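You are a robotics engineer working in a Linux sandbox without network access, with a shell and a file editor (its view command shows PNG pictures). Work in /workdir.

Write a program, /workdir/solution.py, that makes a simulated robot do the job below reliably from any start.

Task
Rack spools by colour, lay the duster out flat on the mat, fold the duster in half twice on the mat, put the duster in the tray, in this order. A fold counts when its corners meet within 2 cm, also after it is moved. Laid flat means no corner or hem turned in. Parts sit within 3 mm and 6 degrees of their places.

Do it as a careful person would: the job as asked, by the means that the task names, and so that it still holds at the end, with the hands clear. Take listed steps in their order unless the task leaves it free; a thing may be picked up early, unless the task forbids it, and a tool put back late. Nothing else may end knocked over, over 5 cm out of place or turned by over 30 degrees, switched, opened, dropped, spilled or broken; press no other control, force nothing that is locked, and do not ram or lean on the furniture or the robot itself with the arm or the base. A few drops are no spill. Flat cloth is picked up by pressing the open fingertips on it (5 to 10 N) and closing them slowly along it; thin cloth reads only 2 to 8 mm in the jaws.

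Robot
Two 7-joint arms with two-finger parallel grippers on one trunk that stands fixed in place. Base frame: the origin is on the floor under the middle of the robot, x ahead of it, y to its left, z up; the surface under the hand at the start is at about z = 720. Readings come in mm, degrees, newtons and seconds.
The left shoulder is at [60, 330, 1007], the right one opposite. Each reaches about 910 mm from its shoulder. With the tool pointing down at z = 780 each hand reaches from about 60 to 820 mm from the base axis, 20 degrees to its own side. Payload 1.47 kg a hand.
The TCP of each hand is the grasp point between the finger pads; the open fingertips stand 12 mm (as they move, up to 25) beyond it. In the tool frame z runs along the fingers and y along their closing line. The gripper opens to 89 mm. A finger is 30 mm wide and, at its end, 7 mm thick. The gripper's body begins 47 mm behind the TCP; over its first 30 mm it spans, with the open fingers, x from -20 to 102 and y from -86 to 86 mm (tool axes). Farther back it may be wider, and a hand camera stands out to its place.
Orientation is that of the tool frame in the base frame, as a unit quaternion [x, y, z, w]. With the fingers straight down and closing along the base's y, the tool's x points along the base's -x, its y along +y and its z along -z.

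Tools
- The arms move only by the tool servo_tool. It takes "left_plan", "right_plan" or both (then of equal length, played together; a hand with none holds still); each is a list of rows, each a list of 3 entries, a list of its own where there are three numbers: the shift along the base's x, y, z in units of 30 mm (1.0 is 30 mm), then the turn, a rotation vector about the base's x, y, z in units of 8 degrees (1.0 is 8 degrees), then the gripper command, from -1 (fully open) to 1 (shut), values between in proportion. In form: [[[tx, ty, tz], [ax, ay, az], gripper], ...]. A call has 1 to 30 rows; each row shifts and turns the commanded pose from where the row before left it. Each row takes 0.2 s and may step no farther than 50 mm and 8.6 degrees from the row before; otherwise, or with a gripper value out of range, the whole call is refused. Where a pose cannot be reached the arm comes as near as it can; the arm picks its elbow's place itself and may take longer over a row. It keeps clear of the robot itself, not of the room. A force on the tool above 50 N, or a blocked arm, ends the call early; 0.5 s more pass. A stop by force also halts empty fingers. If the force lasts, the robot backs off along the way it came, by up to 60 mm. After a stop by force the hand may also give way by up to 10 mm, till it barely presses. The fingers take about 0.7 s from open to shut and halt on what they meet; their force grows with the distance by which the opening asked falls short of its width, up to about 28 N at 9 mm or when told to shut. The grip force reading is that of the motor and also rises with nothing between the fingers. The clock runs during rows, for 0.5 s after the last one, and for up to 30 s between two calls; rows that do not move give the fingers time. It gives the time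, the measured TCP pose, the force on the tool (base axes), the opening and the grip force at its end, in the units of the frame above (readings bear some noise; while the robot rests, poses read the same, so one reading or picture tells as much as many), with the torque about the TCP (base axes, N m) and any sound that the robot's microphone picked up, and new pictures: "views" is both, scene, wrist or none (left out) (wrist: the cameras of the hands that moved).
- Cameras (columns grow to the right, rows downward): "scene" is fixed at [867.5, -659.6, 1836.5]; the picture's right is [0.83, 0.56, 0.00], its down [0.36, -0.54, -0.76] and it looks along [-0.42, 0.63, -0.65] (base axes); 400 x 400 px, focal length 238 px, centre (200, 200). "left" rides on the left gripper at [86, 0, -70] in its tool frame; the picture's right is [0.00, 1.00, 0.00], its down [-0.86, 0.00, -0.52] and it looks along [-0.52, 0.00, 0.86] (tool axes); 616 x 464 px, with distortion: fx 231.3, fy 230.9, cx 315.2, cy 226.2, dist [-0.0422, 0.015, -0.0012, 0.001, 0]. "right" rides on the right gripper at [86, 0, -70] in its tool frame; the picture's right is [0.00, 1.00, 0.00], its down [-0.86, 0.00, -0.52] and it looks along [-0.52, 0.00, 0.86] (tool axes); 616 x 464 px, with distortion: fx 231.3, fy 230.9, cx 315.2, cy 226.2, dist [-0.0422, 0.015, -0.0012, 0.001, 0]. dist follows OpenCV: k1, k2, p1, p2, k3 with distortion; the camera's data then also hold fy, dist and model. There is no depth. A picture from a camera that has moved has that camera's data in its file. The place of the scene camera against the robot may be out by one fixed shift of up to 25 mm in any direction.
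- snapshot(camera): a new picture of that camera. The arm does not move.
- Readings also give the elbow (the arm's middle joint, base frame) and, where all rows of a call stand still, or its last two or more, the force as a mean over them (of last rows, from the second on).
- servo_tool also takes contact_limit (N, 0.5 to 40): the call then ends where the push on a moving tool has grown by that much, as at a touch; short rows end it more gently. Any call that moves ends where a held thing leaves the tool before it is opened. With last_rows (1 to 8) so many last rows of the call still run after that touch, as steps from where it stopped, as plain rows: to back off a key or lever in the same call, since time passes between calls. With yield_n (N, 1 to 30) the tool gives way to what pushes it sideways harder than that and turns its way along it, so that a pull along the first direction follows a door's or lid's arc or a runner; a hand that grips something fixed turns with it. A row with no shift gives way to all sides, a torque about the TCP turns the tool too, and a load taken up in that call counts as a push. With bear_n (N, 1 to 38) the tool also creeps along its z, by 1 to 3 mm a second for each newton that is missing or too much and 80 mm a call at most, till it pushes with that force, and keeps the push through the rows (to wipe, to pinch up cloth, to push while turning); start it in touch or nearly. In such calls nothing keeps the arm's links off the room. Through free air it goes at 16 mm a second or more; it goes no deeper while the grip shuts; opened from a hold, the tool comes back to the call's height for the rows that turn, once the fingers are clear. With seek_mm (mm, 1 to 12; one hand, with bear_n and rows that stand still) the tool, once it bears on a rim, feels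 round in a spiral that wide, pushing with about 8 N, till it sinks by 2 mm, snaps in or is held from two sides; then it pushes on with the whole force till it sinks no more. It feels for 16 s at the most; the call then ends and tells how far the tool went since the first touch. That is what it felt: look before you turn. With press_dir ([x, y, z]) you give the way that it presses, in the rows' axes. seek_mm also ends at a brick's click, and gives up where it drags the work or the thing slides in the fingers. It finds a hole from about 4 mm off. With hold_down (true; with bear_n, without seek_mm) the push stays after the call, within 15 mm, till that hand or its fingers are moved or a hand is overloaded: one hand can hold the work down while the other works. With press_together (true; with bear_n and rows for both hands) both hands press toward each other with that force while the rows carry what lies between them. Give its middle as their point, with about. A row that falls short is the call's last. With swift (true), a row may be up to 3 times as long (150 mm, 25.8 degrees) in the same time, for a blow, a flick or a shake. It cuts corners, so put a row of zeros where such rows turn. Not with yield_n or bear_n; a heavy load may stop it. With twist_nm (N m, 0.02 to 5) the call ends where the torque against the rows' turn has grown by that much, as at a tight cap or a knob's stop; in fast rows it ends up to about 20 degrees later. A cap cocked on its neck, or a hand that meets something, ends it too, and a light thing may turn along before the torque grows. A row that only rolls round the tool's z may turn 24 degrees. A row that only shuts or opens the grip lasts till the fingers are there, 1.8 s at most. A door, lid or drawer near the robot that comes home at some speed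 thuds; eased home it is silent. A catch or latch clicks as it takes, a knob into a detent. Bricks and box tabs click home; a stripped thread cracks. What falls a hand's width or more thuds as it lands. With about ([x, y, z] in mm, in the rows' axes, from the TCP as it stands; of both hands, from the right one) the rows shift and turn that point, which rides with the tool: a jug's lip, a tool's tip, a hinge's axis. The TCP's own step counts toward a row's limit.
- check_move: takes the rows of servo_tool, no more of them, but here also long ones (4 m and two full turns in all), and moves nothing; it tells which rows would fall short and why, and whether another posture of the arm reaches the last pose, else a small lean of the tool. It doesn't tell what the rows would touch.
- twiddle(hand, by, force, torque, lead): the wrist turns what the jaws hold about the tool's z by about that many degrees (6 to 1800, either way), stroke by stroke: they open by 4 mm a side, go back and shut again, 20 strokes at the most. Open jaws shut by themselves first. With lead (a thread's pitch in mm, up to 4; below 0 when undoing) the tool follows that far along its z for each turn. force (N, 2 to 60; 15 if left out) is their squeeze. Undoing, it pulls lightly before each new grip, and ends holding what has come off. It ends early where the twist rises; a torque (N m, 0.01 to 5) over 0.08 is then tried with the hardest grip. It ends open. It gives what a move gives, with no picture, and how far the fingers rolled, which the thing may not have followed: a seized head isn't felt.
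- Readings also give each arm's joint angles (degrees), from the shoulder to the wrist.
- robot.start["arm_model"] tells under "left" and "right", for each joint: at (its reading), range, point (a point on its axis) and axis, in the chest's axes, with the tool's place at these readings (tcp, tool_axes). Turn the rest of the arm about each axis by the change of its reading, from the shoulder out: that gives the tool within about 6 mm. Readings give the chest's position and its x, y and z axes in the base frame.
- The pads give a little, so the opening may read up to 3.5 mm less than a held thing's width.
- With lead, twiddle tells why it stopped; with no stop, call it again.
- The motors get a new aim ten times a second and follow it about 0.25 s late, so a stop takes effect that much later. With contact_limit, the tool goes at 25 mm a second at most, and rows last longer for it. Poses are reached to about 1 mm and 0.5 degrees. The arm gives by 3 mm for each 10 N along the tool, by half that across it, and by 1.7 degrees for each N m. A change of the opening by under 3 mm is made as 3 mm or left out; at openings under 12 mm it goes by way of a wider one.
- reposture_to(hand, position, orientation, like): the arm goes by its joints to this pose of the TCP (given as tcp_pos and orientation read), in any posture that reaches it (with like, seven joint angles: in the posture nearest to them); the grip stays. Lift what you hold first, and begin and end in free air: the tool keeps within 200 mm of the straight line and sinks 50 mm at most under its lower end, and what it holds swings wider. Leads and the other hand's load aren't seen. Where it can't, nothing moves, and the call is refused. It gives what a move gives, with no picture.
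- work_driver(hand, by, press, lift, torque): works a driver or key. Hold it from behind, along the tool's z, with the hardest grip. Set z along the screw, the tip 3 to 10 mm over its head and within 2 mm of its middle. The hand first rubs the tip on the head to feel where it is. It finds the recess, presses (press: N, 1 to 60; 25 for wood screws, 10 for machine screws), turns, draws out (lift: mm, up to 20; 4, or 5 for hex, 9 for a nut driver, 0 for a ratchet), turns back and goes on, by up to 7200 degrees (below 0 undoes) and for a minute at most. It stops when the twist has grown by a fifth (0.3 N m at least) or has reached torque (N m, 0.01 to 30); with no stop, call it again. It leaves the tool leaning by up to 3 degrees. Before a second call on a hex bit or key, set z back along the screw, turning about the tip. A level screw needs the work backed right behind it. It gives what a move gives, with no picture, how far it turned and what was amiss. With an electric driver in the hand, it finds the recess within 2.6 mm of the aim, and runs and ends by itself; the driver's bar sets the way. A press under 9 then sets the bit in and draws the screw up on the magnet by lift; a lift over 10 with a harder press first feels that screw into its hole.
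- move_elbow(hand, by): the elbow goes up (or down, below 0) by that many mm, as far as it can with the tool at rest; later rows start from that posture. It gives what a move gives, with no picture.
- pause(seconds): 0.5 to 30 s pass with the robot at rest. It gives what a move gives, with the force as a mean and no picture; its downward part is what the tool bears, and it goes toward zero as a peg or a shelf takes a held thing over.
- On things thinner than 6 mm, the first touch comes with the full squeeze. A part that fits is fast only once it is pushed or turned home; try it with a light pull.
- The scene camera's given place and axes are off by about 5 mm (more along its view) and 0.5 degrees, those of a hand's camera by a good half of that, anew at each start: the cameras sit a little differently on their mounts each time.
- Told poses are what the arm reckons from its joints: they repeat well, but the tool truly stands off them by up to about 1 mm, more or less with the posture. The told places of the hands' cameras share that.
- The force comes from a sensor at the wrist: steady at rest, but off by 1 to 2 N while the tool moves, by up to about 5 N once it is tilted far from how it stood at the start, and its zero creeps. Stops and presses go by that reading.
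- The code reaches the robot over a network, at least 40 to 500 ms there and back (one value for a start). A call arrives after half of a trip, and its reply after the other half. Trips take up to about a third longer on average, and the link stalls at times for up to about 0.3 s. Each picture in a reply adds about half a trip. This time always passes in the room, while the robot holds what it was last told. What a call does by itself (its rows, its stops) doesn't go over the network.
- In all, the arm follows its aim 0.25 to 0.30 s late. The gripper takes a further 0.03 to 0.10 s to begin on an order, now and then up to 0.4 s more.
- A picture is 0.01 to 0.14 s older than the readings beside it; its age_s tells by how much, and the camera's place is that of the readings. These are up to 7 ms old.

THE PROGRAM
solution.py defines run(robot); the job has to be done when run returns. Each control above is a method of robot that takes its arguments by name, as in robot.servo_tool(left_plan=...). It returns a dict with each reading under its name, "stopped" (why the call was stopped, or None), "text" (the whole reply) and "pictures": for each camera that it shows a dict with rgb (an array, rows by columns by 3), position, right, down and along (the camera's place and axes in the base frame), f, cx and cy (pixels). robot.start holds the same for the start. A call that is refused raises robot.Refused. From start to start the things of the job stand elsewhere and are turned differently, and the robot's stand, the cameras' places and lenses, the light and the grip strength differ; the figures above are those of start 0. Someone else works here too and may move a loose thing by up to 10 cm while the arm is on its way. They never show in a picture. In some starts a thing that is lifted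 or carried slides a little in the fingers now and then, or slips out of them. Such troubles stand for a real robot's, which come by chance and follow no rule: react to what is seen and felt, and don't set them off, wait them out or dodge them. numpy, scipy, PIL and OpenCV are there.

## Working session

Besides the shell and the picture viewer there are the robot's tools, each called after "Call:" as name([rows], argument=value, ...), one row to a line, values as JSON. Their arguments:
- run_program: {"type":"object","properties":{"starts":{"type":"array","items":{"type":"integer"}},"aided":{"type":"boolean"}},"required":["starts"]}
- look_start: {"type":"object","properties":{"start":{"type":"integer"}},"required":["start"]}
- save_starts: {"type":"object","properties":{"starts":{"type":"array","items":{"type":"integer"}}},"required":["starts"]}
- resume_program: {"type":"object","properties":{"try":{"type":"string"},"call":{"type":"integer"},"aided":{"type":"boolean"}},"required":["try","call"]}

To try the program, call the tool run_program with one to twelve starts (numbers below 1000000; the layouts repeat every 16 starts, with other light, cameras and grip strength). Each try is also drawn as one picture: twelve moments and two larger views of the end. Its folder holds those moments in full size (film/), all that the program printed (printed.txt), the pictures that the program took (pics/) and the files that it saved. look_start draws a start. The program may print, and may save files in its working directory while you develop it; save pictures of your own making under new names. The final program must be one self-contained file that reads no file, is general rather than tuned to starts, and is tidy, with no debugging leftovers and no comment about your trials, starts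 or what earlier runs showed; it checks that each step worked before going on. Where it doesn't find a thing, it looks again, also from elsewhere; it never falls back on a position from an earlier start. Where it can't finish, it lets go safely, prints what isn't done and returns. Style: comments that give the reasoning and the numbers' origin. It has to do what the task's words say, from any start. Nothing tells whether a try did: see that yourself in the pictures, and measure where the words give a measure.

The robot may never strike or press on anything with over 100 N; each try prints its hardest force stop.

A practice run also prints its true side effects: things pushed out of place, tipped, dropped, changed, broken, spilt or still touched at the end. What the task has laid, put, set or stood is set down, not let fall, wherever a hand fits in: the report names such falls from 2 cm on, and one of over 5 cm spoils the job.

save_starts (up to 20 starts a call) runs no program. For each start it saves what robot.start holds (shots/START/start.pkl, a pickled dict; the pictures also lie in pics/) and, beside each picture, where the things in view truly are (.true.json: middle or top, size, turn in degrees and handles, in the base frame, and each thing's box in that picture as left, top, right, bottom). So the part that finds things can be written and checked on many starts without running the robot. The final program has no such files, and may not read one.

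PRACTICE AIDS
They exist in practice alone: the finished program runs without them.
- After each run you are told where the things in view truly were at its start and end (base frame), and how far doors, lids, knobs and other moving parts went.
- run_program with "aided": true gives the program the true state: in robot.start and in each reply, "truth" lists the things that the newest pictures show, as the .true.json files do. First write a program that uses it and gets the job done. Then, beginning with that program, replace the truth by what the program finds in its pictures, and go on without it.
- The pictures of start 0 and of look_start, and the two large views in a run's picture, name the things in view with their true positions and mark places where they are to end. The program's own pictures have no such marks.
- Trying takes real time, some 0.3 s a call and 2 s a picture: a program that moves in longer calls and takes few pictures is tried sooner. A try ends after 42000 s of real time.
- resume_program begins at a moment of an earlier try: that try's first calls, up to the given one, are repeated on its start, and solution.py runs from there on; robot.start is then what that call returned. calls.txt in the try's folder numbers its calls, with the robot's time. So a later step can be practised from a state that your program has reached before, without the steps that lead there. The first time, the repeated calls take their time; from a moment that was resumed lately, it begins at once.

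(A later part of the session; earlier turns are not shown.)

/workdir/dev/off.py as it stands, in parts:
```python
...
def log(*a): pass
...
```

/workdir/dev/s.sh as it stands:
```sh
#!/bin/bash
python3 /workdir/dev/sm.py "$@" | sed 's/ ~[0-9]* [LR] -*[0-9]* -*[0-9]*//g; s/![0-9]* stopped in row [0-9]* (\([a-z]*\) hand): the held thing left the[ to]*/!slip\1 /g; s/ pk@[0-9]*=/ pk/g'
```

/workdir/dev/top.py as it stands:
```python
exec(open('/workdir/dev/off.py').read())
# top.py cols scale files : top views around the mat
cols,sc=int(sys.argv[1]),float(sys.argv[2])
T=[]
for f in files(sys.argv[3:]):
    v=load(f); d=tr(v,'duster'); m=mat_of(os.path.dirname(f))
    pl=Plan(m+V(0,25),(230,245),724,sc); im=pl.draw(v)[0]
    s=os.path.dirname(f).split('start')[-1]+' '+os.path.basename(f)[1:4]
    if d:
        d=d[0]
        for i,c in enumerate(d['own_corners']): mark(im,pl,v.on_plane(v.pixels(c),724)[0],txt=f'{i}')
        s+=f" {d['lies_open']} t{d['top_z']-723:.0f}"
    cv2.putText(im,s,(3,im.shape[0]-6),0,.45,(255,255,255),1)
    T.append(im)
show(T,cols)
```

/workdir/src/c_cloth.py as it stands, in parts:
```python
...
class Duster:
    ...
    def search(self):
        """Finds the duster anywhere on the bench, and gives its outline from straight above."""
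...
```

Call:
run_program(starts=[140,141,142,143,144,145,146,147,148,149,150,155], aided=true)

```text
start 140: the program ran to its end; ended at 492 s after 186 calls; force stops 0; side effects: none; picture: runs/151_start140/film.png
truly, at the start (base frame, mm): spool middle [524.0, -502.0, 746.0], turned 170.0 degrees; spool middle [422.0, -362.0, 746.0], turned 12.0 degrees; spool middle [653.0, -490.0, 746.0], turned 109.0 degrees; spool middle [504.0, -366.0, 746.0], turned -61.0 degrees; spool middle [428.0, -486.0, 746.0], turned 125.0 degrees; spool middle [584.0, -378.0, 746.0], turned 11.0 degrees; duster middle [454.0, 280.0, 735.0], its own corners [[513.0, 380.0, 721.0], [459.0, 303.0, 721.0], [409.0, 265.0, 746.0], [532.0, 311.0, 721.0]], 30% lying open; mat top [600.0, -25.0, 723.0], turned -90.0 degrees; duster tray top [730.0, 300.0, 724.0], turned -90.0 degrees; spool rack middle [605.0, -255.0, 749.0], turned -90.0 degrees; tray middle [730.0, 300.0, 731.0], turned -90.0 degrees
truly, at the end (base frame, mm): spool middle [524.0, -502.0, 746.0], turned 170.0 degrees; spool middle [422.0, -362.0, 746.0], turned 12.0 degrees; spool middle [653.0, -490.0, 746.0], turned 109.0 degrees; spool middle [504.0, -366.0, 746.0], turned -61.0 degrees; spool middle [428.0, -486.0, 746.0], turned 125.0 degrees; spool middle [584.0, -378.0, 746.0], turned 11.0 degrees; duster middle [565.0, -82.0, 727.0], its own corners [[500.0, -133.0, 724.0], [499.0, -132.0, 726.0], [484.0, -139.0, 731.0], [507.0, -139.0, 724.0]], 29% lying open; mat top [600.0, -25.0, 723.0], turned -90.0 degrees; spool rack middle [605.0, -255.0, 749.0], turned -90.0 degrees; tray middle [730.0, 300.0, 731.0], turned -90.0 degrees

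start 141: the program ran to its end; ended at 407 s after 155 calls; force stops 0; side effects: none; picture: runs/151_start141/film.png
truly, at the start (base frame, mm): spool middle [540.0, -363.0, 746.0], turned 7.0 degrees; spool middle [358.0, -316.0, 746.0], turned 118.0 degrees; spool middle [572.0, -438.0, 746.0], turned -66.0 degrees; spool middle [498.0, -274.0, 746.0], turned -142.0 degrees; spool middle [447.0, -437.0, 746.0], turned -47.0 degrees; spool middle [586.0, -250.0, 746.0], turned 7.0 degrees; duster middle [414.0, 389.0, 736.0], its own corners [[478.0, 479.0, 721.0], [427.0, 399.0, 721.0], [417.0, 363.0, 734.0], [473.0, 433.0, 721.0]], 29% lying open; mat top [550.0, 75.0, 723.0], turned -90.0 degrees; duster tray top [680.0, 400.0, 724.0], turned -90.0 degrees; spool rack middle [555.0, -155.0, 749.0], turned -90.0 degrees
truly, at the end (base frame, mm): spool middle [540.0, -363.0, 746.0], turned 7.0 degrees; spool middle [358.0, -316.0, 746.0], turned 118.0 degrees; spool middle [572.0, -438.0, 746.0], turned -66.0 degrees; spool middle [498.0, -274.0, 746.0], turned -142.0 degrees; spool middle [447.0, -437.0, 746.0], turned -47.0 degrees; spool middle [586.0, -250.0, 746.0], turned 7.0 degrees; duster middle [687.0, 383.0, 727.0], its own corners [[628.0, 306.0, 729.0], [624.0, 312.0, 726.0], [623.0, 312.0, 725.0], [628.0, 310.0, 730.0]], 27% lying open; mat top [550.0, 75.0, 723.0], turned -90.0 degrees; duster tray top [680.0, 400.0, 724.0], turned -90.0 degrees; tray middle [680.0, 400.0, 731.0], turned -90.0 degrees; spool rack middle [555.0, -155.0, 749.0], turned -90.0 degrees; magnifying glass middle [735.0, 722.0, 729.0], turned -70.0 degrees; mug middle [865.0, 692.0, 767.0], turned -50.0 degrees

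start 142: the program ran to its end; ended at 552 s after 201 calls; force stops 0; side effects: none; picture: runs/151_start142/film.png
truly, at the start (base frame, mm): spool middle [627.0, -548.0, 746.0], turned 79.0 degrees; spool middle [446.0, -415.0, 746.0], turned 162.0 degrees; spool middle [702.0, -487.0, 746.0], turned 165.0 degrees; spool middle [541.0, -431.0, 746.0], turned -19.0 degrees; spool middle [522.0, -529.0, 746.0], turned -68.0 degrees; spool middle [669.0, -396.0, 746.0], turned 56.0 degrees; duster middle [467.0, 296.0, 738.0], its own corners [[511.0, 394.0, 721.0], [449.0, 295.0, 721.0], [495.0, 272.0, 721.0], [494.0, 350.0, 722.0]], 27% lying open; mat top [600.0, -75.0, 723.0], turned -90.0 degrees; duster tray top [730.0, 250.0, 724.0], turned -90.0 degrees; tray middle [730.0, 250.0, 731.0], turned -90.0 degrees
truly, at the end (base frame, mm): spool middle [627.0, -548.0, 746.0], turned 79.0 degrees; spool middle [446.0, -415.0, 746.0], turned 162.0 degrees; spool middle [702.0, -487.0, 746.0], turned 165.0 degrees; spool middle [541.0, -431.0, 746.0], turned -19.0 degrees; spool middle [522.0, -529.0, 746.0], turned -68.0 degrees; spool middle [669.0, -396.0, 746.0], turned 56.0 degrees; duster middle [729.0, 244.0, 727.0], its own corners [[678.0, 157.0, 725.0], [664.0, 181.0, 725.0], [662.0, 182.0, 725.0], [678.0, 160.0, 732.0]], 28% lying open; mat top [600.0, -75.0, 723.0], turned -90.0 degrees; duster tray top [729.0, 251.0, 724.0], turned -89.0 degrees; tray middle [729.0, 251.0, 731.0], turned -89.0 degrees; spool rack middle [605.0, -305.0, 749.0], turned -90.0 degrees; magnifying glass middle [785.0, 572.0, 729.0], turned -70.0 degrees; mug middle [915.0, 542.0, 767.0], turned -50.0 degrees

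start 143: the program ran to its end; ended at 360 s after 157 calls; force stops 0; side effects: none; picture: runs/151_start143/film.png
truly, at the start (base frame, mm): spool middle [458.0, -488.0, 746.0], turned 79.0 degrees; spool middle [419.0, -404.0, 746.0], turned 165.0 degrees; spool middle [568.0, -450.0, 746.0], turned -171.0 degrees; spool middle [492.0, -329.0, 746.0], turned 93.0 degrees; spool middle [341.0, -398.0, 746.0], turned 22.0 degrees; spool middle [645.0, -333.0, 746.0], turned 13.0 degrees; duster middle [389.0, 299.0, 732.0], its own corners [[390.0, 417.0, 721.0], [367.0, 319.0, 721.0], [354.0, 245.0, 726.0], [460.0, 329.0, 721.0]], 36% lying open; mat top [500.0, -25.0, 723.0], turned -90.0 degrees; duster tray top [630.0, 300.0, 724.0], turned -90.0 degrees; spool rack middle [505.0, -255.0, 749.0], turned -90.0 degrees; tray middle [630.0, 300.0, 731.0], turned -90.0 degrees
truly, at the end (base frame, mm): spool middle [458.0, -488.0, 746.0], turned 79.0 degrees; spool middle [419.0, -404.0, 746.0], turned 165.0 degrees; spool middle [568.0, -450.0, 746.0], turned -171.0 degrees; spool middle [492.0, -329.0, 746.0], turned 93.0 degrees; spool middle [341.0, -398.0, 746.0], turned 22.0 degrees; spool middle [645.0, -333.0, 746.0], turned 13.0 degrees; duster middle [634.0, 283.0, 727.0], its own corners [[578.0, 204.0, 726.0], [577.0, 208.0, 725.0], [574.0, 212.0, 725.0], [577.0, 205.0, 729.0]], 26% lying open; mat top [500.0, -25.0, 723.0], turned -90.0 degrees; duster tray top [630.0, 300.0, 724.0], turned -90.0 degrees; tray middle [630.0, 300.0, 731.0], turned -90.0 degrees; spool rack middle [505.0, -255.0, 749.0], turned -90.0 degrees; magnifying glass middle [685.0, 622.0, 729.0], turned -70.0 degrees; mug middle [815.0,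 592.0, 767.0], turned -50.0 degrees

start 144: the program ran to its end; ended at 457 s after 168 calls; force stops 0; side effects: none; picture: runs/151_start144/film.png
truly, at the start (base frame, mm): spool middle [555.0, -374.0, 746.0], turned -101.0 degrees; spool middle [434.0, -334.0, 746.0], turned -98.0 degrees; spool middle [573.0, -455.0, 746.0], turned 7.0 degrees; spool middle [548.0, -297.0, 746.0], turned 128.0 degrees; spool middle [487.0, -427.0, 746.0], turned 179.0 degrees; spool middle [679.0, -333.0, 746.0], turned 95.0 degrees; duster middle [516.0, 349.0, 737.0], its own corners [[547.0, 467.0, 721.0], [516.0, 372.0, 720.0], [438.0, 277.0, 721.0], [550.0, 338.0, 721.0]], 26% lying open; mat top [600.0, 25.0, 723.0], turned -90.0 degrees; duster tray top [730.0, 350.0, 724.0], turned -90.0 degrees; spool rack middle [605.0, -205.0, 749.0], turned -90.0 degrees; tray middle [730.0, 350.0, 731.0], turned -90.0 degrees
truly, at the end (base frame, mm): spool middle [555.0, -374.0, 746.0], turned -101.0 degrees; spool middle [434.0, -334.0, 746.0], turned -98.0 degrees; spool middle [573.0, -455.0, 746.0], turned 7.0 degrees; spool middle [548.0, -297.0, 746.0], turned 128.0 degrees; spool middle [487.0, -427.0, 746.0], turned 179.0 degrees; spool middle [679.0, -333.0, 746.0], turned 95.0 degrees; duster middle [730.0, 338.0, 728.0], its own corners [[688.0, 252.0, 727.0], [682.0, 259.0, 726.0], [681.0, 259.0, 725.0], [686.0, 257.0, 728.0]], 26% lying open; mat top [600.0, 25.0, 723.0], turned -90.0 degrees; duster tray top [722.0, 358.0, 724.0], turned -86.0 degrees; tray middle [722.0, 358.0, 731.0], turned -86.0 degrees; spool rack middle [605.0, -205.0, 749.0], turned -90.0 degrees; magnifying glass middle [785.0, 672.0, 729.0], turned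 -70.0 degrees; mug middle [915.0, 642.0, 767.0], turned -50.0 degrees

start 145: the program ran to its end; ended at 626 s after 228 calls; force stops 0; side effects: none; picture: runs/151_start145/film.png
truly, at the start (base frame, mm): spool middle [497.0, -447.0, 746.0], turned 165.0 degrees; spool middle [385.0, -355.0, 746.0], turned -16.0 degrees; spool middle [783.0, -370.0, 746.0], turned -13.0 degrees; spool middle [495.0, -372.0, 746.0], turned -16.0 degrees; spool middle [385.0, -494.0, 746.0], turned 31.0 degrees; spool middle [656.0, -367.0, 746.0], turned 25.0 degrees; duster middle [410.0, 348.0, 737.0], its own corners [[468.0, 441.0, 721.0], [402.0, 365.0, 721.0], [420.0, 306.0, 767.0], [471.0, 401.0, 721.0]], 31% lying open; mat top [550.0, -25.0, 723.0], turned -90.0 degrees; duster tray top [680.0, 300.0, 724.0], turned -90.0 degrees; spool rack middle [555.0, -255.0, 749.0], turned -90.0 degrees; tray middle [680.0, 300.0, 731.0], turned -90.0 degrees
truly, at the end (base frame, mm): spool middle [497.0, -447.0, 746.0], turned 165.0 degrees; spool middle [385.0, -355.0, 746.0], turned -16.0 degrees; spool middle [783.0, -370.0, 746.0], turned -13.0 degrees; spool middle [495.0, -372.0, 746.0], turned -16.0 degrees; spool middle [385.0, -494.0, 746.0], turned 31.0 degrees; spool middle [656.0, -367.0, 746.0], turned 25.0 degrees; duster middle [447.0, 4.0, 728.0], its own corners [[374.0, 202.0, 721.0], [558.0, -20.0, 738.0], [454.0, -182.0, 728.0], [549.0, 5.0, 724.0]], 45% lying open; mat top [550.0, -25.0, 723.0], turned -90.0 degrees; duster tray top [680.0, 300.0, 724.0], turned -90.0 degrees; spool rack middle [555.0, -255.0, 749.0], turned -90.0 degrees; tray middle [680.0, 300.0, 731.0], turned -90.0 degrees

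start 146: the program ran to its end; ended at 375 s after 148 calls; force stops 0; side effects: none; picture: runs/151_start146/film.png
truly, at the start (base frame, mm): spool middle [562.0, -565.0, 746.0], turned 124.0 degrees; spool middle [540.0, -404.0, 746.0], turned 77.0 degrees; spool middle [751.0, -514.0, 746.0], turned 25.0 degrees; spool middle [634.0, -402.0, 746.0], turned 117.0 degrees; spool middle [551.0, -484.0, 746.0], turned 31.0 degrees; spool middle [758.0, -404.0, 746.0], turned -158.0 degrees; duster middle [507.0, 302.0, 739.0], its own corners [[547.0, 394.0, 721.0], [494.0, 308.0, 721.0], [549.0, 285.0, 727.0], [549.0, 359.0, 721.0]], 28% lying open; mat top [650.0, -75.0, 723.0], turned -90.0 degrees; duster tray top [780.0, 250.0, 724.0], turned -90.0 degrees
truly, at the end (base frame, mm): spool middle [562.0, -565.0, 746.0], turned 124.0 degrees; spool middle [540.0, -404.0, 746.0], turned 77.0 degrees; spool middle [751.0, -514.0, 746.0], turned 25.0 degrees; spool middle [634.0, -402.0, 746.0], turned 117.0 degrees; spool middle [551.0, -484.0, 746.0], turned 31.0 degrees; spool middle [758.0, -404.0, 746.0], turned -158.0 degrees; duster middle [786.0, 238.0, 727.0], its own corners [[737.0, 156.0, 729.0], [731.0, 161.0, 731.0], [731.0, 163.0, 725.0], [736.0, 161.0, 731.0]], 27% lying open; mat top [650.0, -75.0, 723.0], turned -90.0 degrees; duster tray top [779.0, 251.0, 724.0], turned -90.0 degrees; tray middle [779.0, 251.0, 731.0], turned -90.0 degrees; spool rack middle [655.0, -305.0, 749.0], turned -90.0 degrees; magnifying glass middle [835.0, 572.0, 729.0], turned -70.0 degrees; mug middle [965.0, 542.0, 767.0], turned -50.0 degrees

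start 147: the program ran to its end; ended at 305 s after 126 calls; force stops 0; side effects: none; picture: runs/151_start147/film.png
truly, at the start (base frame, mm): spool middle [563.0, -403.0, 746.0], turned -93.0 degrees; spool middle [347.0, -368.0, 746.0], turned 15.0 degrees; spool middle [748.0, -323.0, 746.0], turned -6.0 degrees; spool middle [472.0, -347.0, 746.0], turned -165.0 degrees; spool middle [420.0, -489.0, 746.0], turned -128.0 degrees; spool middle [665.0, -339.0, 746.0], turned 116.0 degrees; duster middle [406.0, 361.0, 737.0], its own corners [[440.0, 469.0, 721.0], [406.0, 383.0, 720.0], [395.0, 326.0, 755.0], [460.0, 416.0, 721.0]], 24% lying open; mat top [500.0, -25.0, 723.0], turned -90.0 degrees; duster tray top [630.0, 300.0, 724.0], turned -90.0 degrees; spool rack middle [505.0, -255.0, 749.0], turned -90.0 degrees; tray middle [630.0, 300.0, 731.0], turned -90.0 degrees
truly, at the end (base frame, mm): spool middle [563.0, -403.0, 746.0], turned -93.0 degrees; spool middle [347.0, -368.0, 746.0], turned 15.0 degrees; spool middle [748.0, -323.0, 746.0], turned -6.0 degrees; spool middle [472.0, -347.0, 746.0], turned -165.0 degrees; spool middle [420.0, -489.0, 746.0], turned -128.0 degrees; spool middle [665.0, -339.0, 746.0], turned 116.0 degrees; duster middle [634.0, 282.0, 727.0], its own corners [[576.0, 204.0, 726.0], [574.0, 210.0, 726.0], [573.0, 212.0, 725.0], [576.0, 209.0, 729.0]], 27% lying open; mat top [500.0, -25.0, 723.0], turned -90.0 degrees; duster tray top [630.0, 300.0, 724.0], turned -90.0 degrees; tray middle [630.0, 300.0, 731.0], turned -90.0 degrees; spool rack middle [505.0, -255.0, 749.0], turned -90.0 degrees; magnifying glass middle [685.0, 622.0, 729.0], turned -70.0 degrees; mug middle [815.0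, 592.0, 767.0], turned -50.0 degrees

start 148: the program ran to its end; ended at 574 s after 240 calls; force stops 0; side effects: none; picture: runs/151_start148/film.png
truly, at the start (base frame, mm): spool middle [510.0, -461.0, 746.0], turned 159.0 degrees; spool middle [386.0, -313.0, 746.0], turned -1.0 degrees; spool middle [672.0, -303.0, 746.0], turned -86.0 degrees; spool middle [484.0, -289.0, 746.0], turned 120.0 degrees; spool middle [366.0, -381.0, 746.0], turned 179.0 degrees; spool middle [589.0, -316.0, 746.0], turned 19.0 degrees; duster middle [408.0, 374.0, 735.0], its own corners [[455.0, 475.0, 721.0], [380.0, 384.0, 721.0], [398.0, 354.0, 762.0], [457.0, 437.0, 721.0]], 29% lying open; mat top [500.0, 25.0, 723.0], turned -90.0 degrees; duster tray top [630.0, 350.0, 724.0], turned -90.0 degrees; spool rack middle [505.0, -205.0, 749.0], turned -90.0 degrees; tray middle [630.0, 350.0, 731.0], turned -90.0 degrees
truly, at the end (base frame, mm): spool middle [510.0, -461.0, 746.0], turned 159.0 degrees; spool middle [386.0, -313.0, 746.0], turned -1.0 degrees; spool middle [672.0, -303.0, 746.0], turned -86.0 degrees; spool middle [484.0, -289.0, 746.0], turned 120.0 degrees; spool middle [366.0, -381.0, 746.0], turned 179.0 degrees; spool middle [589.0, -316.0, 746.0], turned 19.0 degrees; duster middle [627.0, 338.0, 728.0], its own corners [[569.0, 261.0, 725.0], [567.0, 267.0, 725.0], [565.0, 269.0, 725.0], [568.0, 263.0, 734.0]], 27% lying open; mat top [500.0, 25.0, 723.0], turned -90.0 degrees; duster tray top [630.0, 350.0, 724.0], turned -90.0 degrees; tray middle [630.0, 350.0, 731.0], turned -90.0 degrees; spool rack middle [505.0, -205.0, 749.0], turned -90.0 degrees; magnifying glass middle [685.0, 672.0, 729.0], turned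 -70.0 degrees; mug middle [815.0, 642.0, 767.0], turned -50.0 degrees

start 149: the program ran to its end; ended at 205 s after 78 calls; force stops 0; side effects: none; picture: runs/151_start149/film.png
truly, at the start (base frame, mm): spool middle [522.0, -315.0, 746.0], turned -111.0 degrees; spool middle [424.0, -279.0, 746.0], turned -122.0 degrees; spool middle [685.0, -358.0, 746.0], turned -49.0 degrees; spool middle [543.0, -240.0, 746.0], turned 153.0 degrees; spool middle [435.0, -370.0, 746.0], turned -135.0 degrees; spool middle [701.0, -268.0, 746.0], turned 61.0 degrees; duster middle [481.0, 428.0, 734.0], its own corners [[506.0, 545.0, 721.0], [475.0, 458.0, 720.0], [448.0, 404.0, 741.0], [557.0, 490.0, 721.0]], 31% lying open; mat top [600.0, 75.0, 723.0], turned -90.0 degrees; duster tray top [730.0, 400.0, 724.0], turned -90.0 degrees; spool rack middle [605.0, -155.0, 749.0], turned -90.0 degrees; tray middle [730.0, 400.0, 731.0], turned -90.0 degrees
truly, at the end (base frame, mm): spool middle [522.0, -315.0, 746.0], turned -111.0 degrees; spool middle [424.0, -279.0, 746.0], turned -122.0 degrees; spool middle [685.0, -358.0, 746.0], turned -49.0 degrees; spool middle [543.0, -240.0, 746.0], turned 153.0 degrees; spool middle [435.0, -370.0, 746.0], turned -135.0 degrees; spool middle [701.0, -268.0, 746.0], turned 61.0 degrees; duster middle [617.0, 90.0, 727.0], its own corners [[472.0, 233.0, 724.0], [506.0, -62.0, 724.0], [754.0, -40.0, 726.0], [722.0, 207.0, 724.0]], 85% lying open; mat top [600.0, 75.0, 723.0], turned -90.0 degrees; duster tray top [730.0, 400.0, 724.0], turned -90.0 degrees; spool rack middle [605.0, -155.0, 749.0], turned -90.0 degrees

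start 150: the program ran to its end; ended at 308 s after 119 calls; force stops 0; side effects: none; picture: runs/151_start150/film.png
truly, at the start (base frame, mm): spool middle [538.0, -297.0, 746.0], turned 76.0 degrees; spool middle [386.0, -131.0, 746.0], turned 117.0 degrees; spool middle [701.0, -138.0, 746.0], turned -4.0 degrees; spool middle [538.0, -93.0, 746.0], turned -4.0 degrees; spool middle [434.0, -238.0, 746.0], turned 172.0 degrees; spool middle [615.0, -104.0, 746.0], turned -5.0 degrees; duster middle [411.0, 517.0, 736.0], its own corners [[448.0, 635.0, 721.0], [405.0, 545.0, 721.0], [372.0, 500.0, 722.0], [468.0, 520.0, 721.0]], 27% lying open; mat top [550.0, 225.0, 723.0], turned -90.0 degrees; duster tray top [680.0, 550.0, 724.0], turned -90.0 degrees; spool rack middle [555.0, -5.0, 749.0], turned -90.0 degrees; tray middle [680.0, 550.0, 731.0], turned -90.0 degrees
truly, at the end (base frame, mm): spool middle [538.0, -297.0, 746.0], turned 76.0 degrees; spool middle [386.0, -131.0, 746.0], turned 117.0 degrees; spool middle [701.0, -138.0, 746.0], turned -4.0 degrees; spool middle [538.0, -93.0, 746.0], turned -4.0 degrees; spool middle [434.0, -238.0, 746.0], turned 172.0 degrees; spool middle [615.0, -104.0, 746.0], turned -5.0 degrees; duster middle [581.0, 251.0, 726.0], its own corners [[678.0, 106.0, 730.0], [474.0, 135.0, 724.0], [430.0, 387.0, 729.0], [690.0, 326.0, 733.0]], 83% lying open; mat top [550.0, 225.0, 723.0], turned -90.0 degrees; duster tray top [680.0, 550.0, 724.0], turned -90.0 degrees; spool rack middle [555.0, -5.0, 749.0], turned -90.0 degrees; tray middle [680.0, 550.0, 731.0], turned -90.0 degrees

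start 155: the program ran to its end; ended at 446 s after 179 calls; force stops 0; side effects: none; picture: runs/151_start155/film.png
truly, at the start (base frame, mm): spool middle [610.0, -389.0, 746.0], turned -89.0 degrees; spool middle [414.0, -291.0, 746.0], turned -18.0 degrees; spool middle [787.0, -328.0, 746.0], turned 146.0 degrees; spool middle [569.0, -296.0, 746.0], turned -144.0 degrees; spool middle [489.0, -465.0, 746.0], turned -87.0 degrees; spool middle [681.0, -312.0, 746.0], turned 56.0 degrees; duster middle [410.0, 350.0, 736.0], its own corners [[454.0, 450.0, 721.0], [416.0, 365.0, 721.0], [423.0, 323.0, 723.0], [474.0, 393.0, 722.0]], 30% lying open; mat top [550.0, 25.0, 723.0], turned -90.0 degrees; duster tray top [680.0, 350.0, 724.0], turned -90.0 degrees; blue shorts middle [554.0, -748.0, 740.0], its own corners (two of the hem, then the upper outer ends) [[616.0, -824.0, 751.0], [516.0, -755.0, 721.0], [619.0, -736.0, 722.0], [592.0, -843.0, 730.0]], the middle of its top edge [664.0, -804.0, 723.0], 25% lying open; tray middle [680.0, 350.0, 731.0], turned -90.0 degrees
truly, at the end (base frame, mm): spool middle [610.0, -389.0, 746.0], turned -89.0 degrees; spool middle [414.0, -291.0, 746.0], turned -18.0 degrees; spool middle [787.0, -328.0, 746.0], turned 146.0 degrees; spool middle [569.0, -296.0, 746.0], turned -144.0 degrees; spool middle [489.0, -465.0, 746.0], turned -87.0 degrees; spool middle [681.0, -312.0, 746.0], turned 56.0 degrees; duster middle [688.0, 328.0, 727.0], its own corners [[631.0, 249.0, 728.0], [625.0, 257.0, 725.0], [624.0, 258.0, 725.0], [631.0, 251.0, 733.0]], 27% lying open; mat top [550.0, 25.0, 723.0], turned -90.0 degrees; duster tray top [680.0, 350.0, 724.0], turned -90.0 degrees; tray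 middle [680.0, 350.0, 731.0], turned -90.0 degrees; spool rack middle [555.0, -205.0, 749.0], turned -90.0 degrees; magnifying glass middle [735.0, 672.0, 729.0], turned -70.0 degrees; mug middle [865.0, 642.0, 767.0], turned -50.0 degrees
```

```bash
cd /workdir && dev/s.sh 151 | sed -E 's/=[0-9.]+\/f/:/g'
```

```text
== 140:
  @10 .3 g2.0 len347 g2.8 span367 span386 tri@47 X(a hand has no room for its move)
  @59 .42 g2.0 len356 g2.8 span377 span400 tri@89 adv40 g2.4 @117:32 p02un @125:24 p13 @133:10 p02un @141:4 p03 @149:3 FLAT g2.4/2.4 F1@157 F1@159(281x150) * u -1.0 pk29 pk29 [18 0][-0.6 4.6] high 8 pk24 [2 0][13.4 6.1] high 6 X(corners do not meet) DUSTER False
== 141:
  @10 .29 g2.3 len337 g2.9 span349 span367 len360 g10.8 span401 tri@63 adv43 g3.6 @91:17 p02un @99:6 pbend1 @105:4 FLAT g2.3/2.3 F1@113 F1@115(301x139) * u 0.5 pk5 pk6 [0 0][4.7 0.9] high 3 !slipleft g2.0 pk8 pk10 pk9 pk9 [2 4][6.9 5.9] high 3 DUSTER True
== 142:
  @10 .27 g2.1 len317 g2.8 span343 span356 len342 g2.8 span400 tri@63 adv52 g2.1 @91:25 p02un @99:17 proll0 @107:19 p0un2un @115:16 proll0 @123:28 p0un2un @132:11 p13 @140:6 FLAT g2.1/2.4 F1@148 F1@150(298x141) * u -2.5 pk28 pk28 [13 2][10.6 3.4] high -0 pk28 [0 0][8.2 1.8] high 4 g2.8 pk30 pk30 pk30 pk30 [0 5][9 8] high 6 DUSTER True
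== 143:
  @10 .36 g1.4 g2.5 len376 g4.0 span389 tri@47 adv43 g2.5 @75:18 p02un @83:15 p13 @91:17 p13 @99:9 p02un @107:4 FLAT g2.5/2.5 F1@115 F1@117(301x141) * u 0.5 pk11 pk11 [0 0][7.3 1 ] high 2 !slipleft g2.2 pk12 pk10 pk11 pk9 [0 2][6.8 2.5] high 6 DUSTER True
== 144:
  @11 .26 g3.2 len288 g10.0 len327 g2.0 span354 span370 len315 g11.5 span354 span373 tri@84 adv44 g2.0 @112:9 p02un @120:5 FLAT g2.5/2.5 F1@128 F1@130(300x137) * u 0.5 pk6 pk6 [0 0][4.5 3.5] high 3 g2.0 pk10 pk10 pk10 pk10 [0 2][5.6 0.8] high 5 DUSTER True
== 145:
  @10 .31 g1.9 len344 g3.0 span350 span373 len366 !slipright g2.2 span382 tri@65 adv50 g3.3 @93:44 p02un @101:34 psweep0 @109:40 p0un2un @117:42 proll0 @125:36 p0un2un @134:14 pbend1 @142:16 pbend1 @150:15 p13 @158:15 p0un2un @166:14 proll0 @174:22 p0un2un @182:18 X(duster does not come flat)
  @190 .99 g1.9 len369 g2.2 span395 tri@222 X(a hand has no room for its move) DUSTER False
== 146:
  @9 .28 g2.4 len355 g3.9 span381 tri@41 adv27 adv44 g2.4 @78:26 p02un @86:9 pbend1 @92:4 p03 @100:4 FLAT g2.4/2.4 F1@108 F1@110(299x139) * u -4.0 pk14 pk14 [7 0][7.3 2.5] high 3 g2.1 pk14 pk11 pk10 pk10 [0 2][6.3 4.5] high 5 DUSTER True
== 147:
  @10 .24 g2.0 len364 g2.0 span400 tri@42 adv51 g2.8 @70:6 p02un @78:3 FLAT g2.8/2.5 F1@86 F1@88(300x140) * u 0.5 pk6 pk6 [0 0][4.6 0.5] high 1 g3.2 pk9 pk10 pk9 pk9 [0 2][6.8 3.9] high 1 DUSTER True
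== 148:
  @9 .29 g1.8 len374 g2.8 span391 tri@42 adv25 adv47 g3.5 @78:29 p02un @86:17 proll0 @94:21 p0un2un @102:15 psweep0 @110:23 p0un2un @118:14 proll0 @126:17 p0un2un @134:14 psweep0 @142:20 p0un2un @151:14 X(duster does not come flat)
  @159 .99 * relay g2.1 g2.4 @184:11 p02un @192:4 FLAT g2.4/2.4 F1@200 F1@202(301x139) * u 0.5 pk11 pk12 [3 0][8.3 1.5] high 10 g2.1 pk12 pk11 pk12 pk11 [0 0][7.8 2.1] high 9 DUSTER True
== 149:
  @10 .31 g2.1 len367 g2.4 span392 tri@42 adv46 g3.9 X(a hand has no room for its move)
  @73 .85 * relay !74 right hand out of reach, approached as far as the arm ca X(out of reach) !76 right hand out of reach, approached as far as the arm ca DUSTER False !78 right hand out of reach, approached as far as the arm ca
== 150:
  @9 .27 g2.3 len361 g2.9 span387 tri@41 adv0 X(a hand has no room for its move)
  @62 .45 g2.9 len362 g2.9 span373 span390 tri@92 adv38 g2.3 X(a hand has no room for its move) DUSTER False
== 155:
  @9 .3 g2.0 len342 g2.0 span387 tri@41 adv0 adv21 g0.9 g2.4 @82:31 p02un @90:25 psweep0 @98:11 p0un2un @106:6 p13 @114:6 p0un2un @123:6 p13 @131:2 FLAT g2.4/2.4 F1@139 F1@141(296x140) * u 0.5 pk11 pk11 [0 0][7.4 1.4] high 7 g3.3 pk12 pk13 pk12 pk13 [0 4][7.1 5.2] high 0 DUSTER True
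```

```bash
cd /workdir && for s in 140 145 149 150; do echo == $s; grep -B3 -A0 "TROUBLE" runs/151_start$s/log.txt | grep -vE "layers|stowed|packet|sides|LOOK" | cut -c1-210; done; tail -4 runs/151_start149/log.txt | cut -c1-330; grep -h "~" runs/151_start*/log.txt | awk '{print $4,$5,$6}' | sort | uniq -c | sort -rn | head -30 | tr '\n' ';'
```

```text
== 140
   tidy left [-21.8, 29.0, 69.6, 87.5, -27.2, 82.6, -130.7] [22.3, 14.4, 10.5, 88.5, -2.8, 77.5, -146.7]
[47 t=134] triangle area 29.2 open 0.42 top 754 [[417,186,734],[606,-18,727],[466,-203,742],[605,-4,726]]
   ~ room 50 left 28 -7 [525.0, 3.0, 774.0, 180.0, 0.0, 0.0, 0.0]
[49 t=138] TROUBLE a hand has no room for its move | l [525, 4, 839] y180 l-0,-0 F[-0.1, -0.3, -0.2] g0.0 | r [493, -146, 755] y-90 l0,0 F[-0.1, -0.2, 0.3] g2.4
--
[182 t=486] TROUBLE the corners do not meet | l [595, -69, 880] y225 l0,0 F[0.1, -0.4, -0.4] g88.8 | r [480, -424, 1000] y-90 l0,0 F[0.3, 0.6, 0.2] g88.8
== 145
   ~ room 180 right 5 5 [480.0, -186.0, 748.0, -17.0, 0.0, -0.0, 0.0]
[182 t=500] TROUBLE the duster does not come flat | l [610, 156, 1020] y155 l0,-0 F[-0.3, -0.4, -0.5] g88.8 | r [610, -154, 1020] y-155 l0,0 F[0.0, -0.3, -0.4] g88.8
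--
[222 t=614] triangle area 31.7 open 0.45 top 754 [[374,201,721],[559,-20,736],[417,-198,743],[549,5,724]]
   ~ room 225 left 33 1 [482.0, 2.0, 774.0, 180.0, 0.0, 0.0, 0.0]
   ~ room 226 left 1 -1 [482.0, 2.0, 756.0, 180.0, 0.0, -0.0, 0.0]
[225 t=620] TROUBLE a hand has no room for its move | l [482, 2, 774] y180 l0,-0 F[0.0, -0.8, -0.4] g0.0 | r [444, -152, 754] y-90 l0,-0 F[0.0, 0.2, -0.1] g2.2
== 149
[61 t=168] hanging open 0.14 top 1074 [[490,217,787],[482,-55,833],[507,-47,1074],[514,184,1013]]
   joints [-18, -7, 12, 121, 48, 76, -112] [150, 42, -113, 142, 0, 8, -77]
   ~ room 64 right 47 -89 [723.0, -5.0, 745.0, -54.0, 47.0, -65.0, 0.0]
[63 t=174] TROUBLE a hand has no room for its move | l [712, 195, 769] y133 l0,-2 F[0.5, 0.0, 0.2] g2.1 | r [733, -27, 765] y-54 l10,3 F[-0.2, -0.1, 0.0] g2.4
--
[73 t=197] found area 69.0 open 0.85 top 755 [[472,233,724],[506,-62,724],[754,-40,726],[722,207,724]]
[73 t=197] * relay
   ! 74 right hand out of reach, approached as far as the arm can: row 7 (row 7: the arm would meet the other arm; short by 39.0 mm and 11.0 degrees)
[74 t=199] TROUBLE out of reach | l [607, 56, 1110] y90 l3,-2 F[0.5, -0.4, 0.3] g88.5 | r [712, -41, 851] y-200 l15,-9 F[0.2, -0.6, 0.4] g39.6
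== 150
[49 t=131] advance 0 103
   ~ room 52 left 33 2 [506.0, 261.0, 774.0, 180.0, 0.0, 0.0, 0.0]
   ~ room 53 left 2 0 [506.0, 261.0, 751.0, 180.0, 0.0, 0.0, 0.0]
[52 t=135] TROUBLE a hand has no room for its move | l [506, 261, 774] y180 l-0,-0 F[-0.2, 0.0, 0.0] g0.0 | r [457, 111, 754] y-90 l-0,-0 F[0.1, 0.0, -0.1] g2.9
--
[111 t=292] hanging open 0.12 top 1074 [[487,112,1070],[516,115,844],[479,372,795],[499,321,1053]]
   joints [-105, 41, 100, 115, 5, 73, -92] [123, 19, -74, 112, -54, 34, -20]
   ~ room 114 right 48 -8 [700.0, 103.0, 745.0, -63.0, -36.0, 72.0, 0.0]
[113 t=299] TROUBLE a hand has no room for its move | l [663, 338, 770] y133 l0,-2 F[0.0, -0.4, -0.2] g2.0 | r [681, 122, 765] y-63 l16,9 F[0.2, 1.3, -0.2] g2.9
[74 t=199] TROUBLE out of reach | l [607, 56, 1110] y90 l3,-2 F[0.5, -0.4, 0.3] g88.5 | r [712, -41, 851] y-200 l15,-9 F[0.2, -0.6, 0.4] g39.6
   ! 76 right hand out of reach, approached as far as the arm can: row 3 (row 3: the arm would meet the other arm; short by 28.0 mm and 5.0 degrees)
[76 t=202] DUSTER False
   ! 78 right hand out of reach, approached as far as the arm can: row 2 (row 2: the arm would meet the other arm; short by 28.0 mm and 5.0 degrees)
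     10 right 6 6;      6 right 5 5;      4 right 8 8;      4 left 7 7;      3 right 4 4;      3 left 1 1;      2 right 7 7;      2 right 53 -2;      2 right 12 6;      2 left 1 -1;      1 right 9 7;      1 right 9 6;      1 right 66 -1;      1 right 48 -8;      1 right 47 6;      1 right 47 -89;      1 right 39 6;      1 right 36 -8;      1 right 30 7;      1 right 28 3;      1 right 27 6;      1 right 26 7;      1 right 2 2;      1 right 19 6;      1 right 17 5;      1 right 14 6;      1 right 10 7;      1 right 10 6;      1 right 1 1;      1 left 8 6;
```

```bash
cd /workdir && grep -E "packet|fold 1|FLAT|smooth 6" runs/151_start142/log.txt runs/151_start140/log.txt | cut -c15-170; python3 dev/top.py 5 1.6 151s140:47l,89l,96l 151s145:222l 151s149:42l,49l 151s150:41l,48l,92l,99l 151s148:42l,49l,56l,78l,86l
```

```text
142/log.txt:[140 t=386] LOOK smooth 6 area 78.5 open 0.98 top 732 [[494,93,724],[509,-204,724],[777,-192,724],[768,99,729]]
142/log.txt:[140 t=386] FLAT
142/log.txt:[148 t=412] fold 1 held open 0.47 top 746 [[495,107,727],[497,-189,724],[497,-189,724],[499,105,724]]
142/log.txt:[150 t=419] fold 1 area 40.9 open 0.48 top 746 [[495,107,727],[497,-189,724],[497,-189,724],[499,105,724]]
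142/log.txt:[154 t=431] packet turned open 0.26 top 750 [[517,-209,724],[498,-192,724],[497,-189,724],[507,-196,732]]
142/log.txt:[159 t=447] packet 1.08 area 21.5 open 0.27 top 745 [[517,-209,724],[498,-192,724],[497,-189,724],[506,-195,732]]
142/log.txt:[172 t=475] packet 1.07 area 21.3 open 0.28 top 742 [[510,-214,724],[498,-192,724],[497,-189,724],[503,-212,730]]
142/log.txt:[184 t=506] packet pinched open 0.26 top 742 [[511,-216,724],[498,-192,724],[497,-189,724],[508,-216,730]]
142/log.txt:[187 t=518] packet carried open 0.26 top 745 [[679,156,725],[665,180,725],[663,181,725],[678,159,732]]
142/log.txt:[190 t=523] packet released open 0.28 top 743 [[677,156,725],[663,180,725],[661,181,725],[676,159,732]]
142/log.txt:[198 t=544] packet 1.08 area 21.5 open 0.28 top 743 [[678,157,725],[664,181,725],[662,182,725],[678,160,732]]
140/log.txt:[149 t=400] FLAT
140/log.txt:[157 t=424] fold 1 held open 0.48 top 749 [[501,-133,730],[503,-128,738],[500,148,728],[502,140,726]]
140/log.txt:[159 t=431] fold 1 area 40.5 open 0.49 top 750 [[501,-132,732],[502,-127,739],[500,148,728],[502,140,726]]
140/log.txt:[163 t=442] packet turned open 0.26 top 751 [[501,-133,728],[502,-129,735],[503,-122,731],[509,-105,730]]
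140/log.txt:[168 t=457] packet 1.02 area 20.3 open 0.27 top 752 [[500,-133,726],[502,-129,734],[503,-122,730],[508,-105,729]]
140/log.txt:[181 t=483] packet 1.11 area 22.1 open 0.29 top 739 [[500,-133,724],[499,-132,726],[484,-139,731],[507,-139,724]]
```

View /workdir/dev/v/a.png

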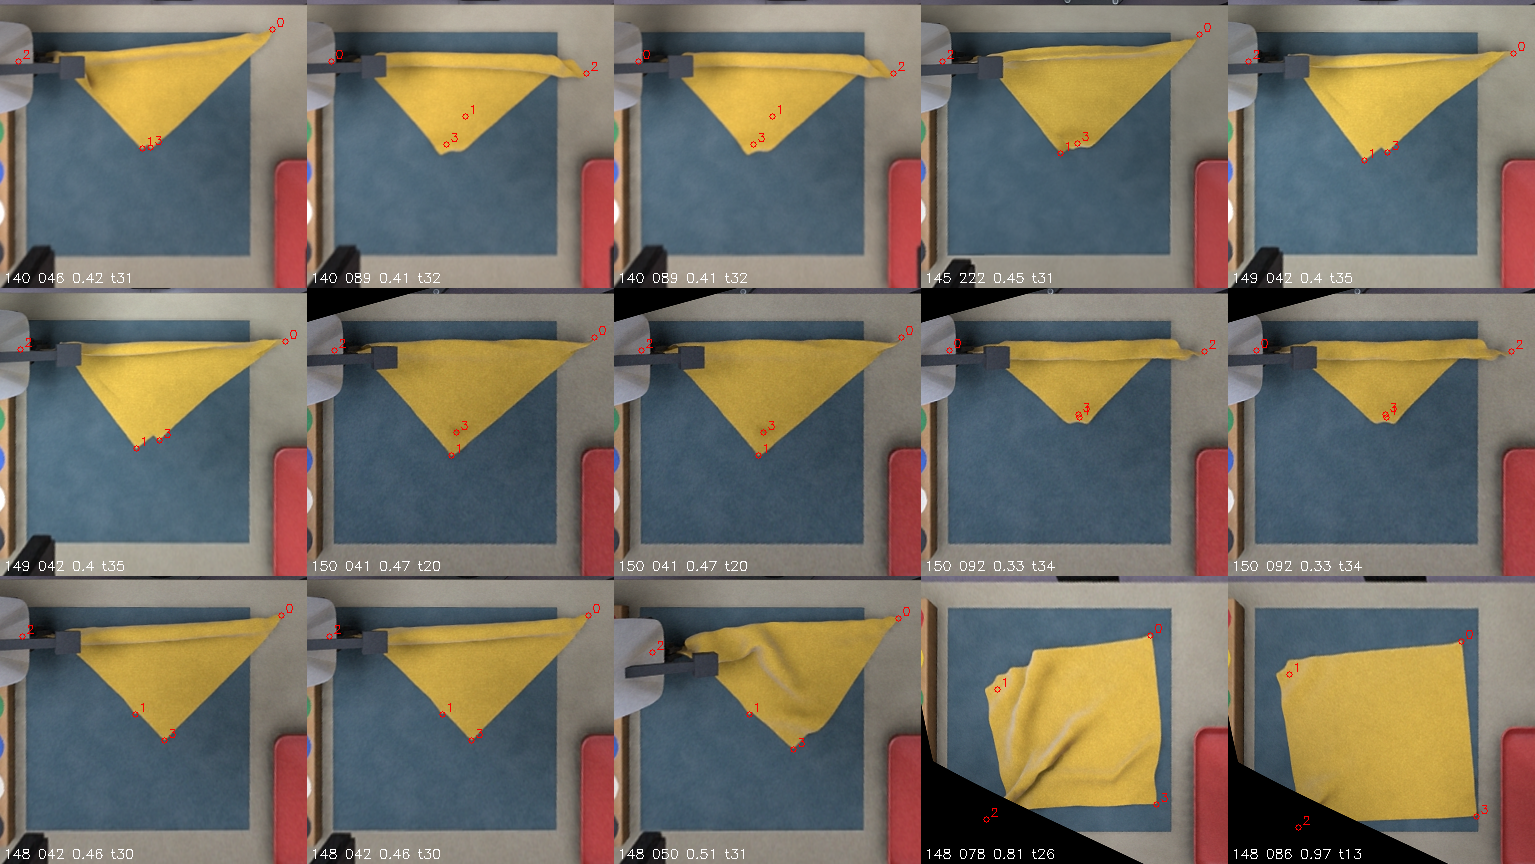

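```bash
cd /workdir && python3 dev/top.py 4 1.25 151s142:140l,150r,159l,172l 151s140:149l,159r,168l,181l; for r in 138 151; do for d in runs/${r}_start*; do python3 - $d <<'E'
import sys,re,numpy as np
L=open(sys.argv[1]+'/log.txt').read().split('\n')
u=None
for l in L:
    if '* u' in l: u=l.split('* u')[1]
    if 'fold 1 area' in l: f=np.array(eval(l[l.index('[['):]))
    if re.search(r'packet \d',l) and u:
        c=np.array(eval(l[l.index('[['):])); o=np.argsort(f[:,1]); b=c[o[:2]].mean(0); t=sorted(o[2:],key=lambda i:i%2)
        print(sys.argv[1][5:],u,'NL',(c[t[0]]-b).round(),'FL',(c[t[1]]-b).round(),'top',int(re.search(r'top (\d+)',l).group(1))-723, 'f1 x',(f[t,0]-f[o[:2],0].mean()),'y',f[t,1]-f[o[:2],1].mean()); u=None
E
done; done
```

```text
138_start128  0.5 NL [-2. -2.  2.] FL [-2.  2.  6.] top 12 f1 x [-3. -1.] y [296.5 296.5]
138_start132  0.5 NL [ 6. -5.  2.] FL [1. 2. 6.] top 16 f1 x [-1.5 -1.5] y [298. 295.]
138_start133  0.5 NL [ 3. -4.  0.] FL [ 3.  2. 10.] top 15 f1 x [0.5 1.5] y [299. 296.]
138_start135  0.5 NL [ 5. -9.  6.] FL [-4. -1.  4.] top 16 f1 x [-1. -2.] y [274. 275.]
138_start136  0.5 NL [ 6. -8.  1.] FL [-0. -2.  4.] top 16 f1 x [-0.5 -0.5] y [297. 297.]
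138_start137  -1.5 NL [-0. -2.  2.] FL [-0.  2.  3.] top 12 f1 x [-1.  1.] y [298.5 298.5]
138_start138  -3.5 NL [ 3. -8.  6.] FL [0. 4. 4.] top 15 f1 x [-1.5  0.5] y [297. 295.]
151_start140  -1.0 NL [2. 9. 0.] FL [ 7. 26. -1.] top 29 f1 x [-1.5  0.5] y [277.5 269.5]
151_start141  0.5 NL [ 1. -4.  4.] FL [-1.  1.  4.] top 15 f1 x [-2. -1.] y [297.5 297.5]
151_start142  -2.5 NL [ 20. -18.   0.] FL [ 8. -4.  8.] top 22 f1 x [-2.  2.] y [296. 294.]
151_start143  0.5 NL [ 1. -9.  1.] FL [-1. -4.  5.] top 18 f1 x [-2. -1.] y [299. 299.]
151_start144  0.5 NL [-0. -5.  2.] FL [-4. -1.  2.] top 17 f1 x [ 5.5 -0.5] y [294.5 292.5]
151_start146  -4.0 NL [ 4. -9.  1.] FL [-2.  2.  5.] top 15 f1 x [-4. -1.] y [294. 293.]
151_start147  0.5 NL [-2. -5.  1.] FL [-2.  0.  5.] top 16 f1 x [-1.5 -0.5] y [297. 295.]
151_start148  0.5 NL [ 0. -9.  0.] FL [-4. -3. 10.] top 20 f1 x [ 2.5 -0.5] y [292. 295.]
151_start155  0.5 NL [  2. -10.   1.] FL [ 0. -6.  8.] top 17 f1 x [-1.5 -0.5] y [297.5 297.5]
```

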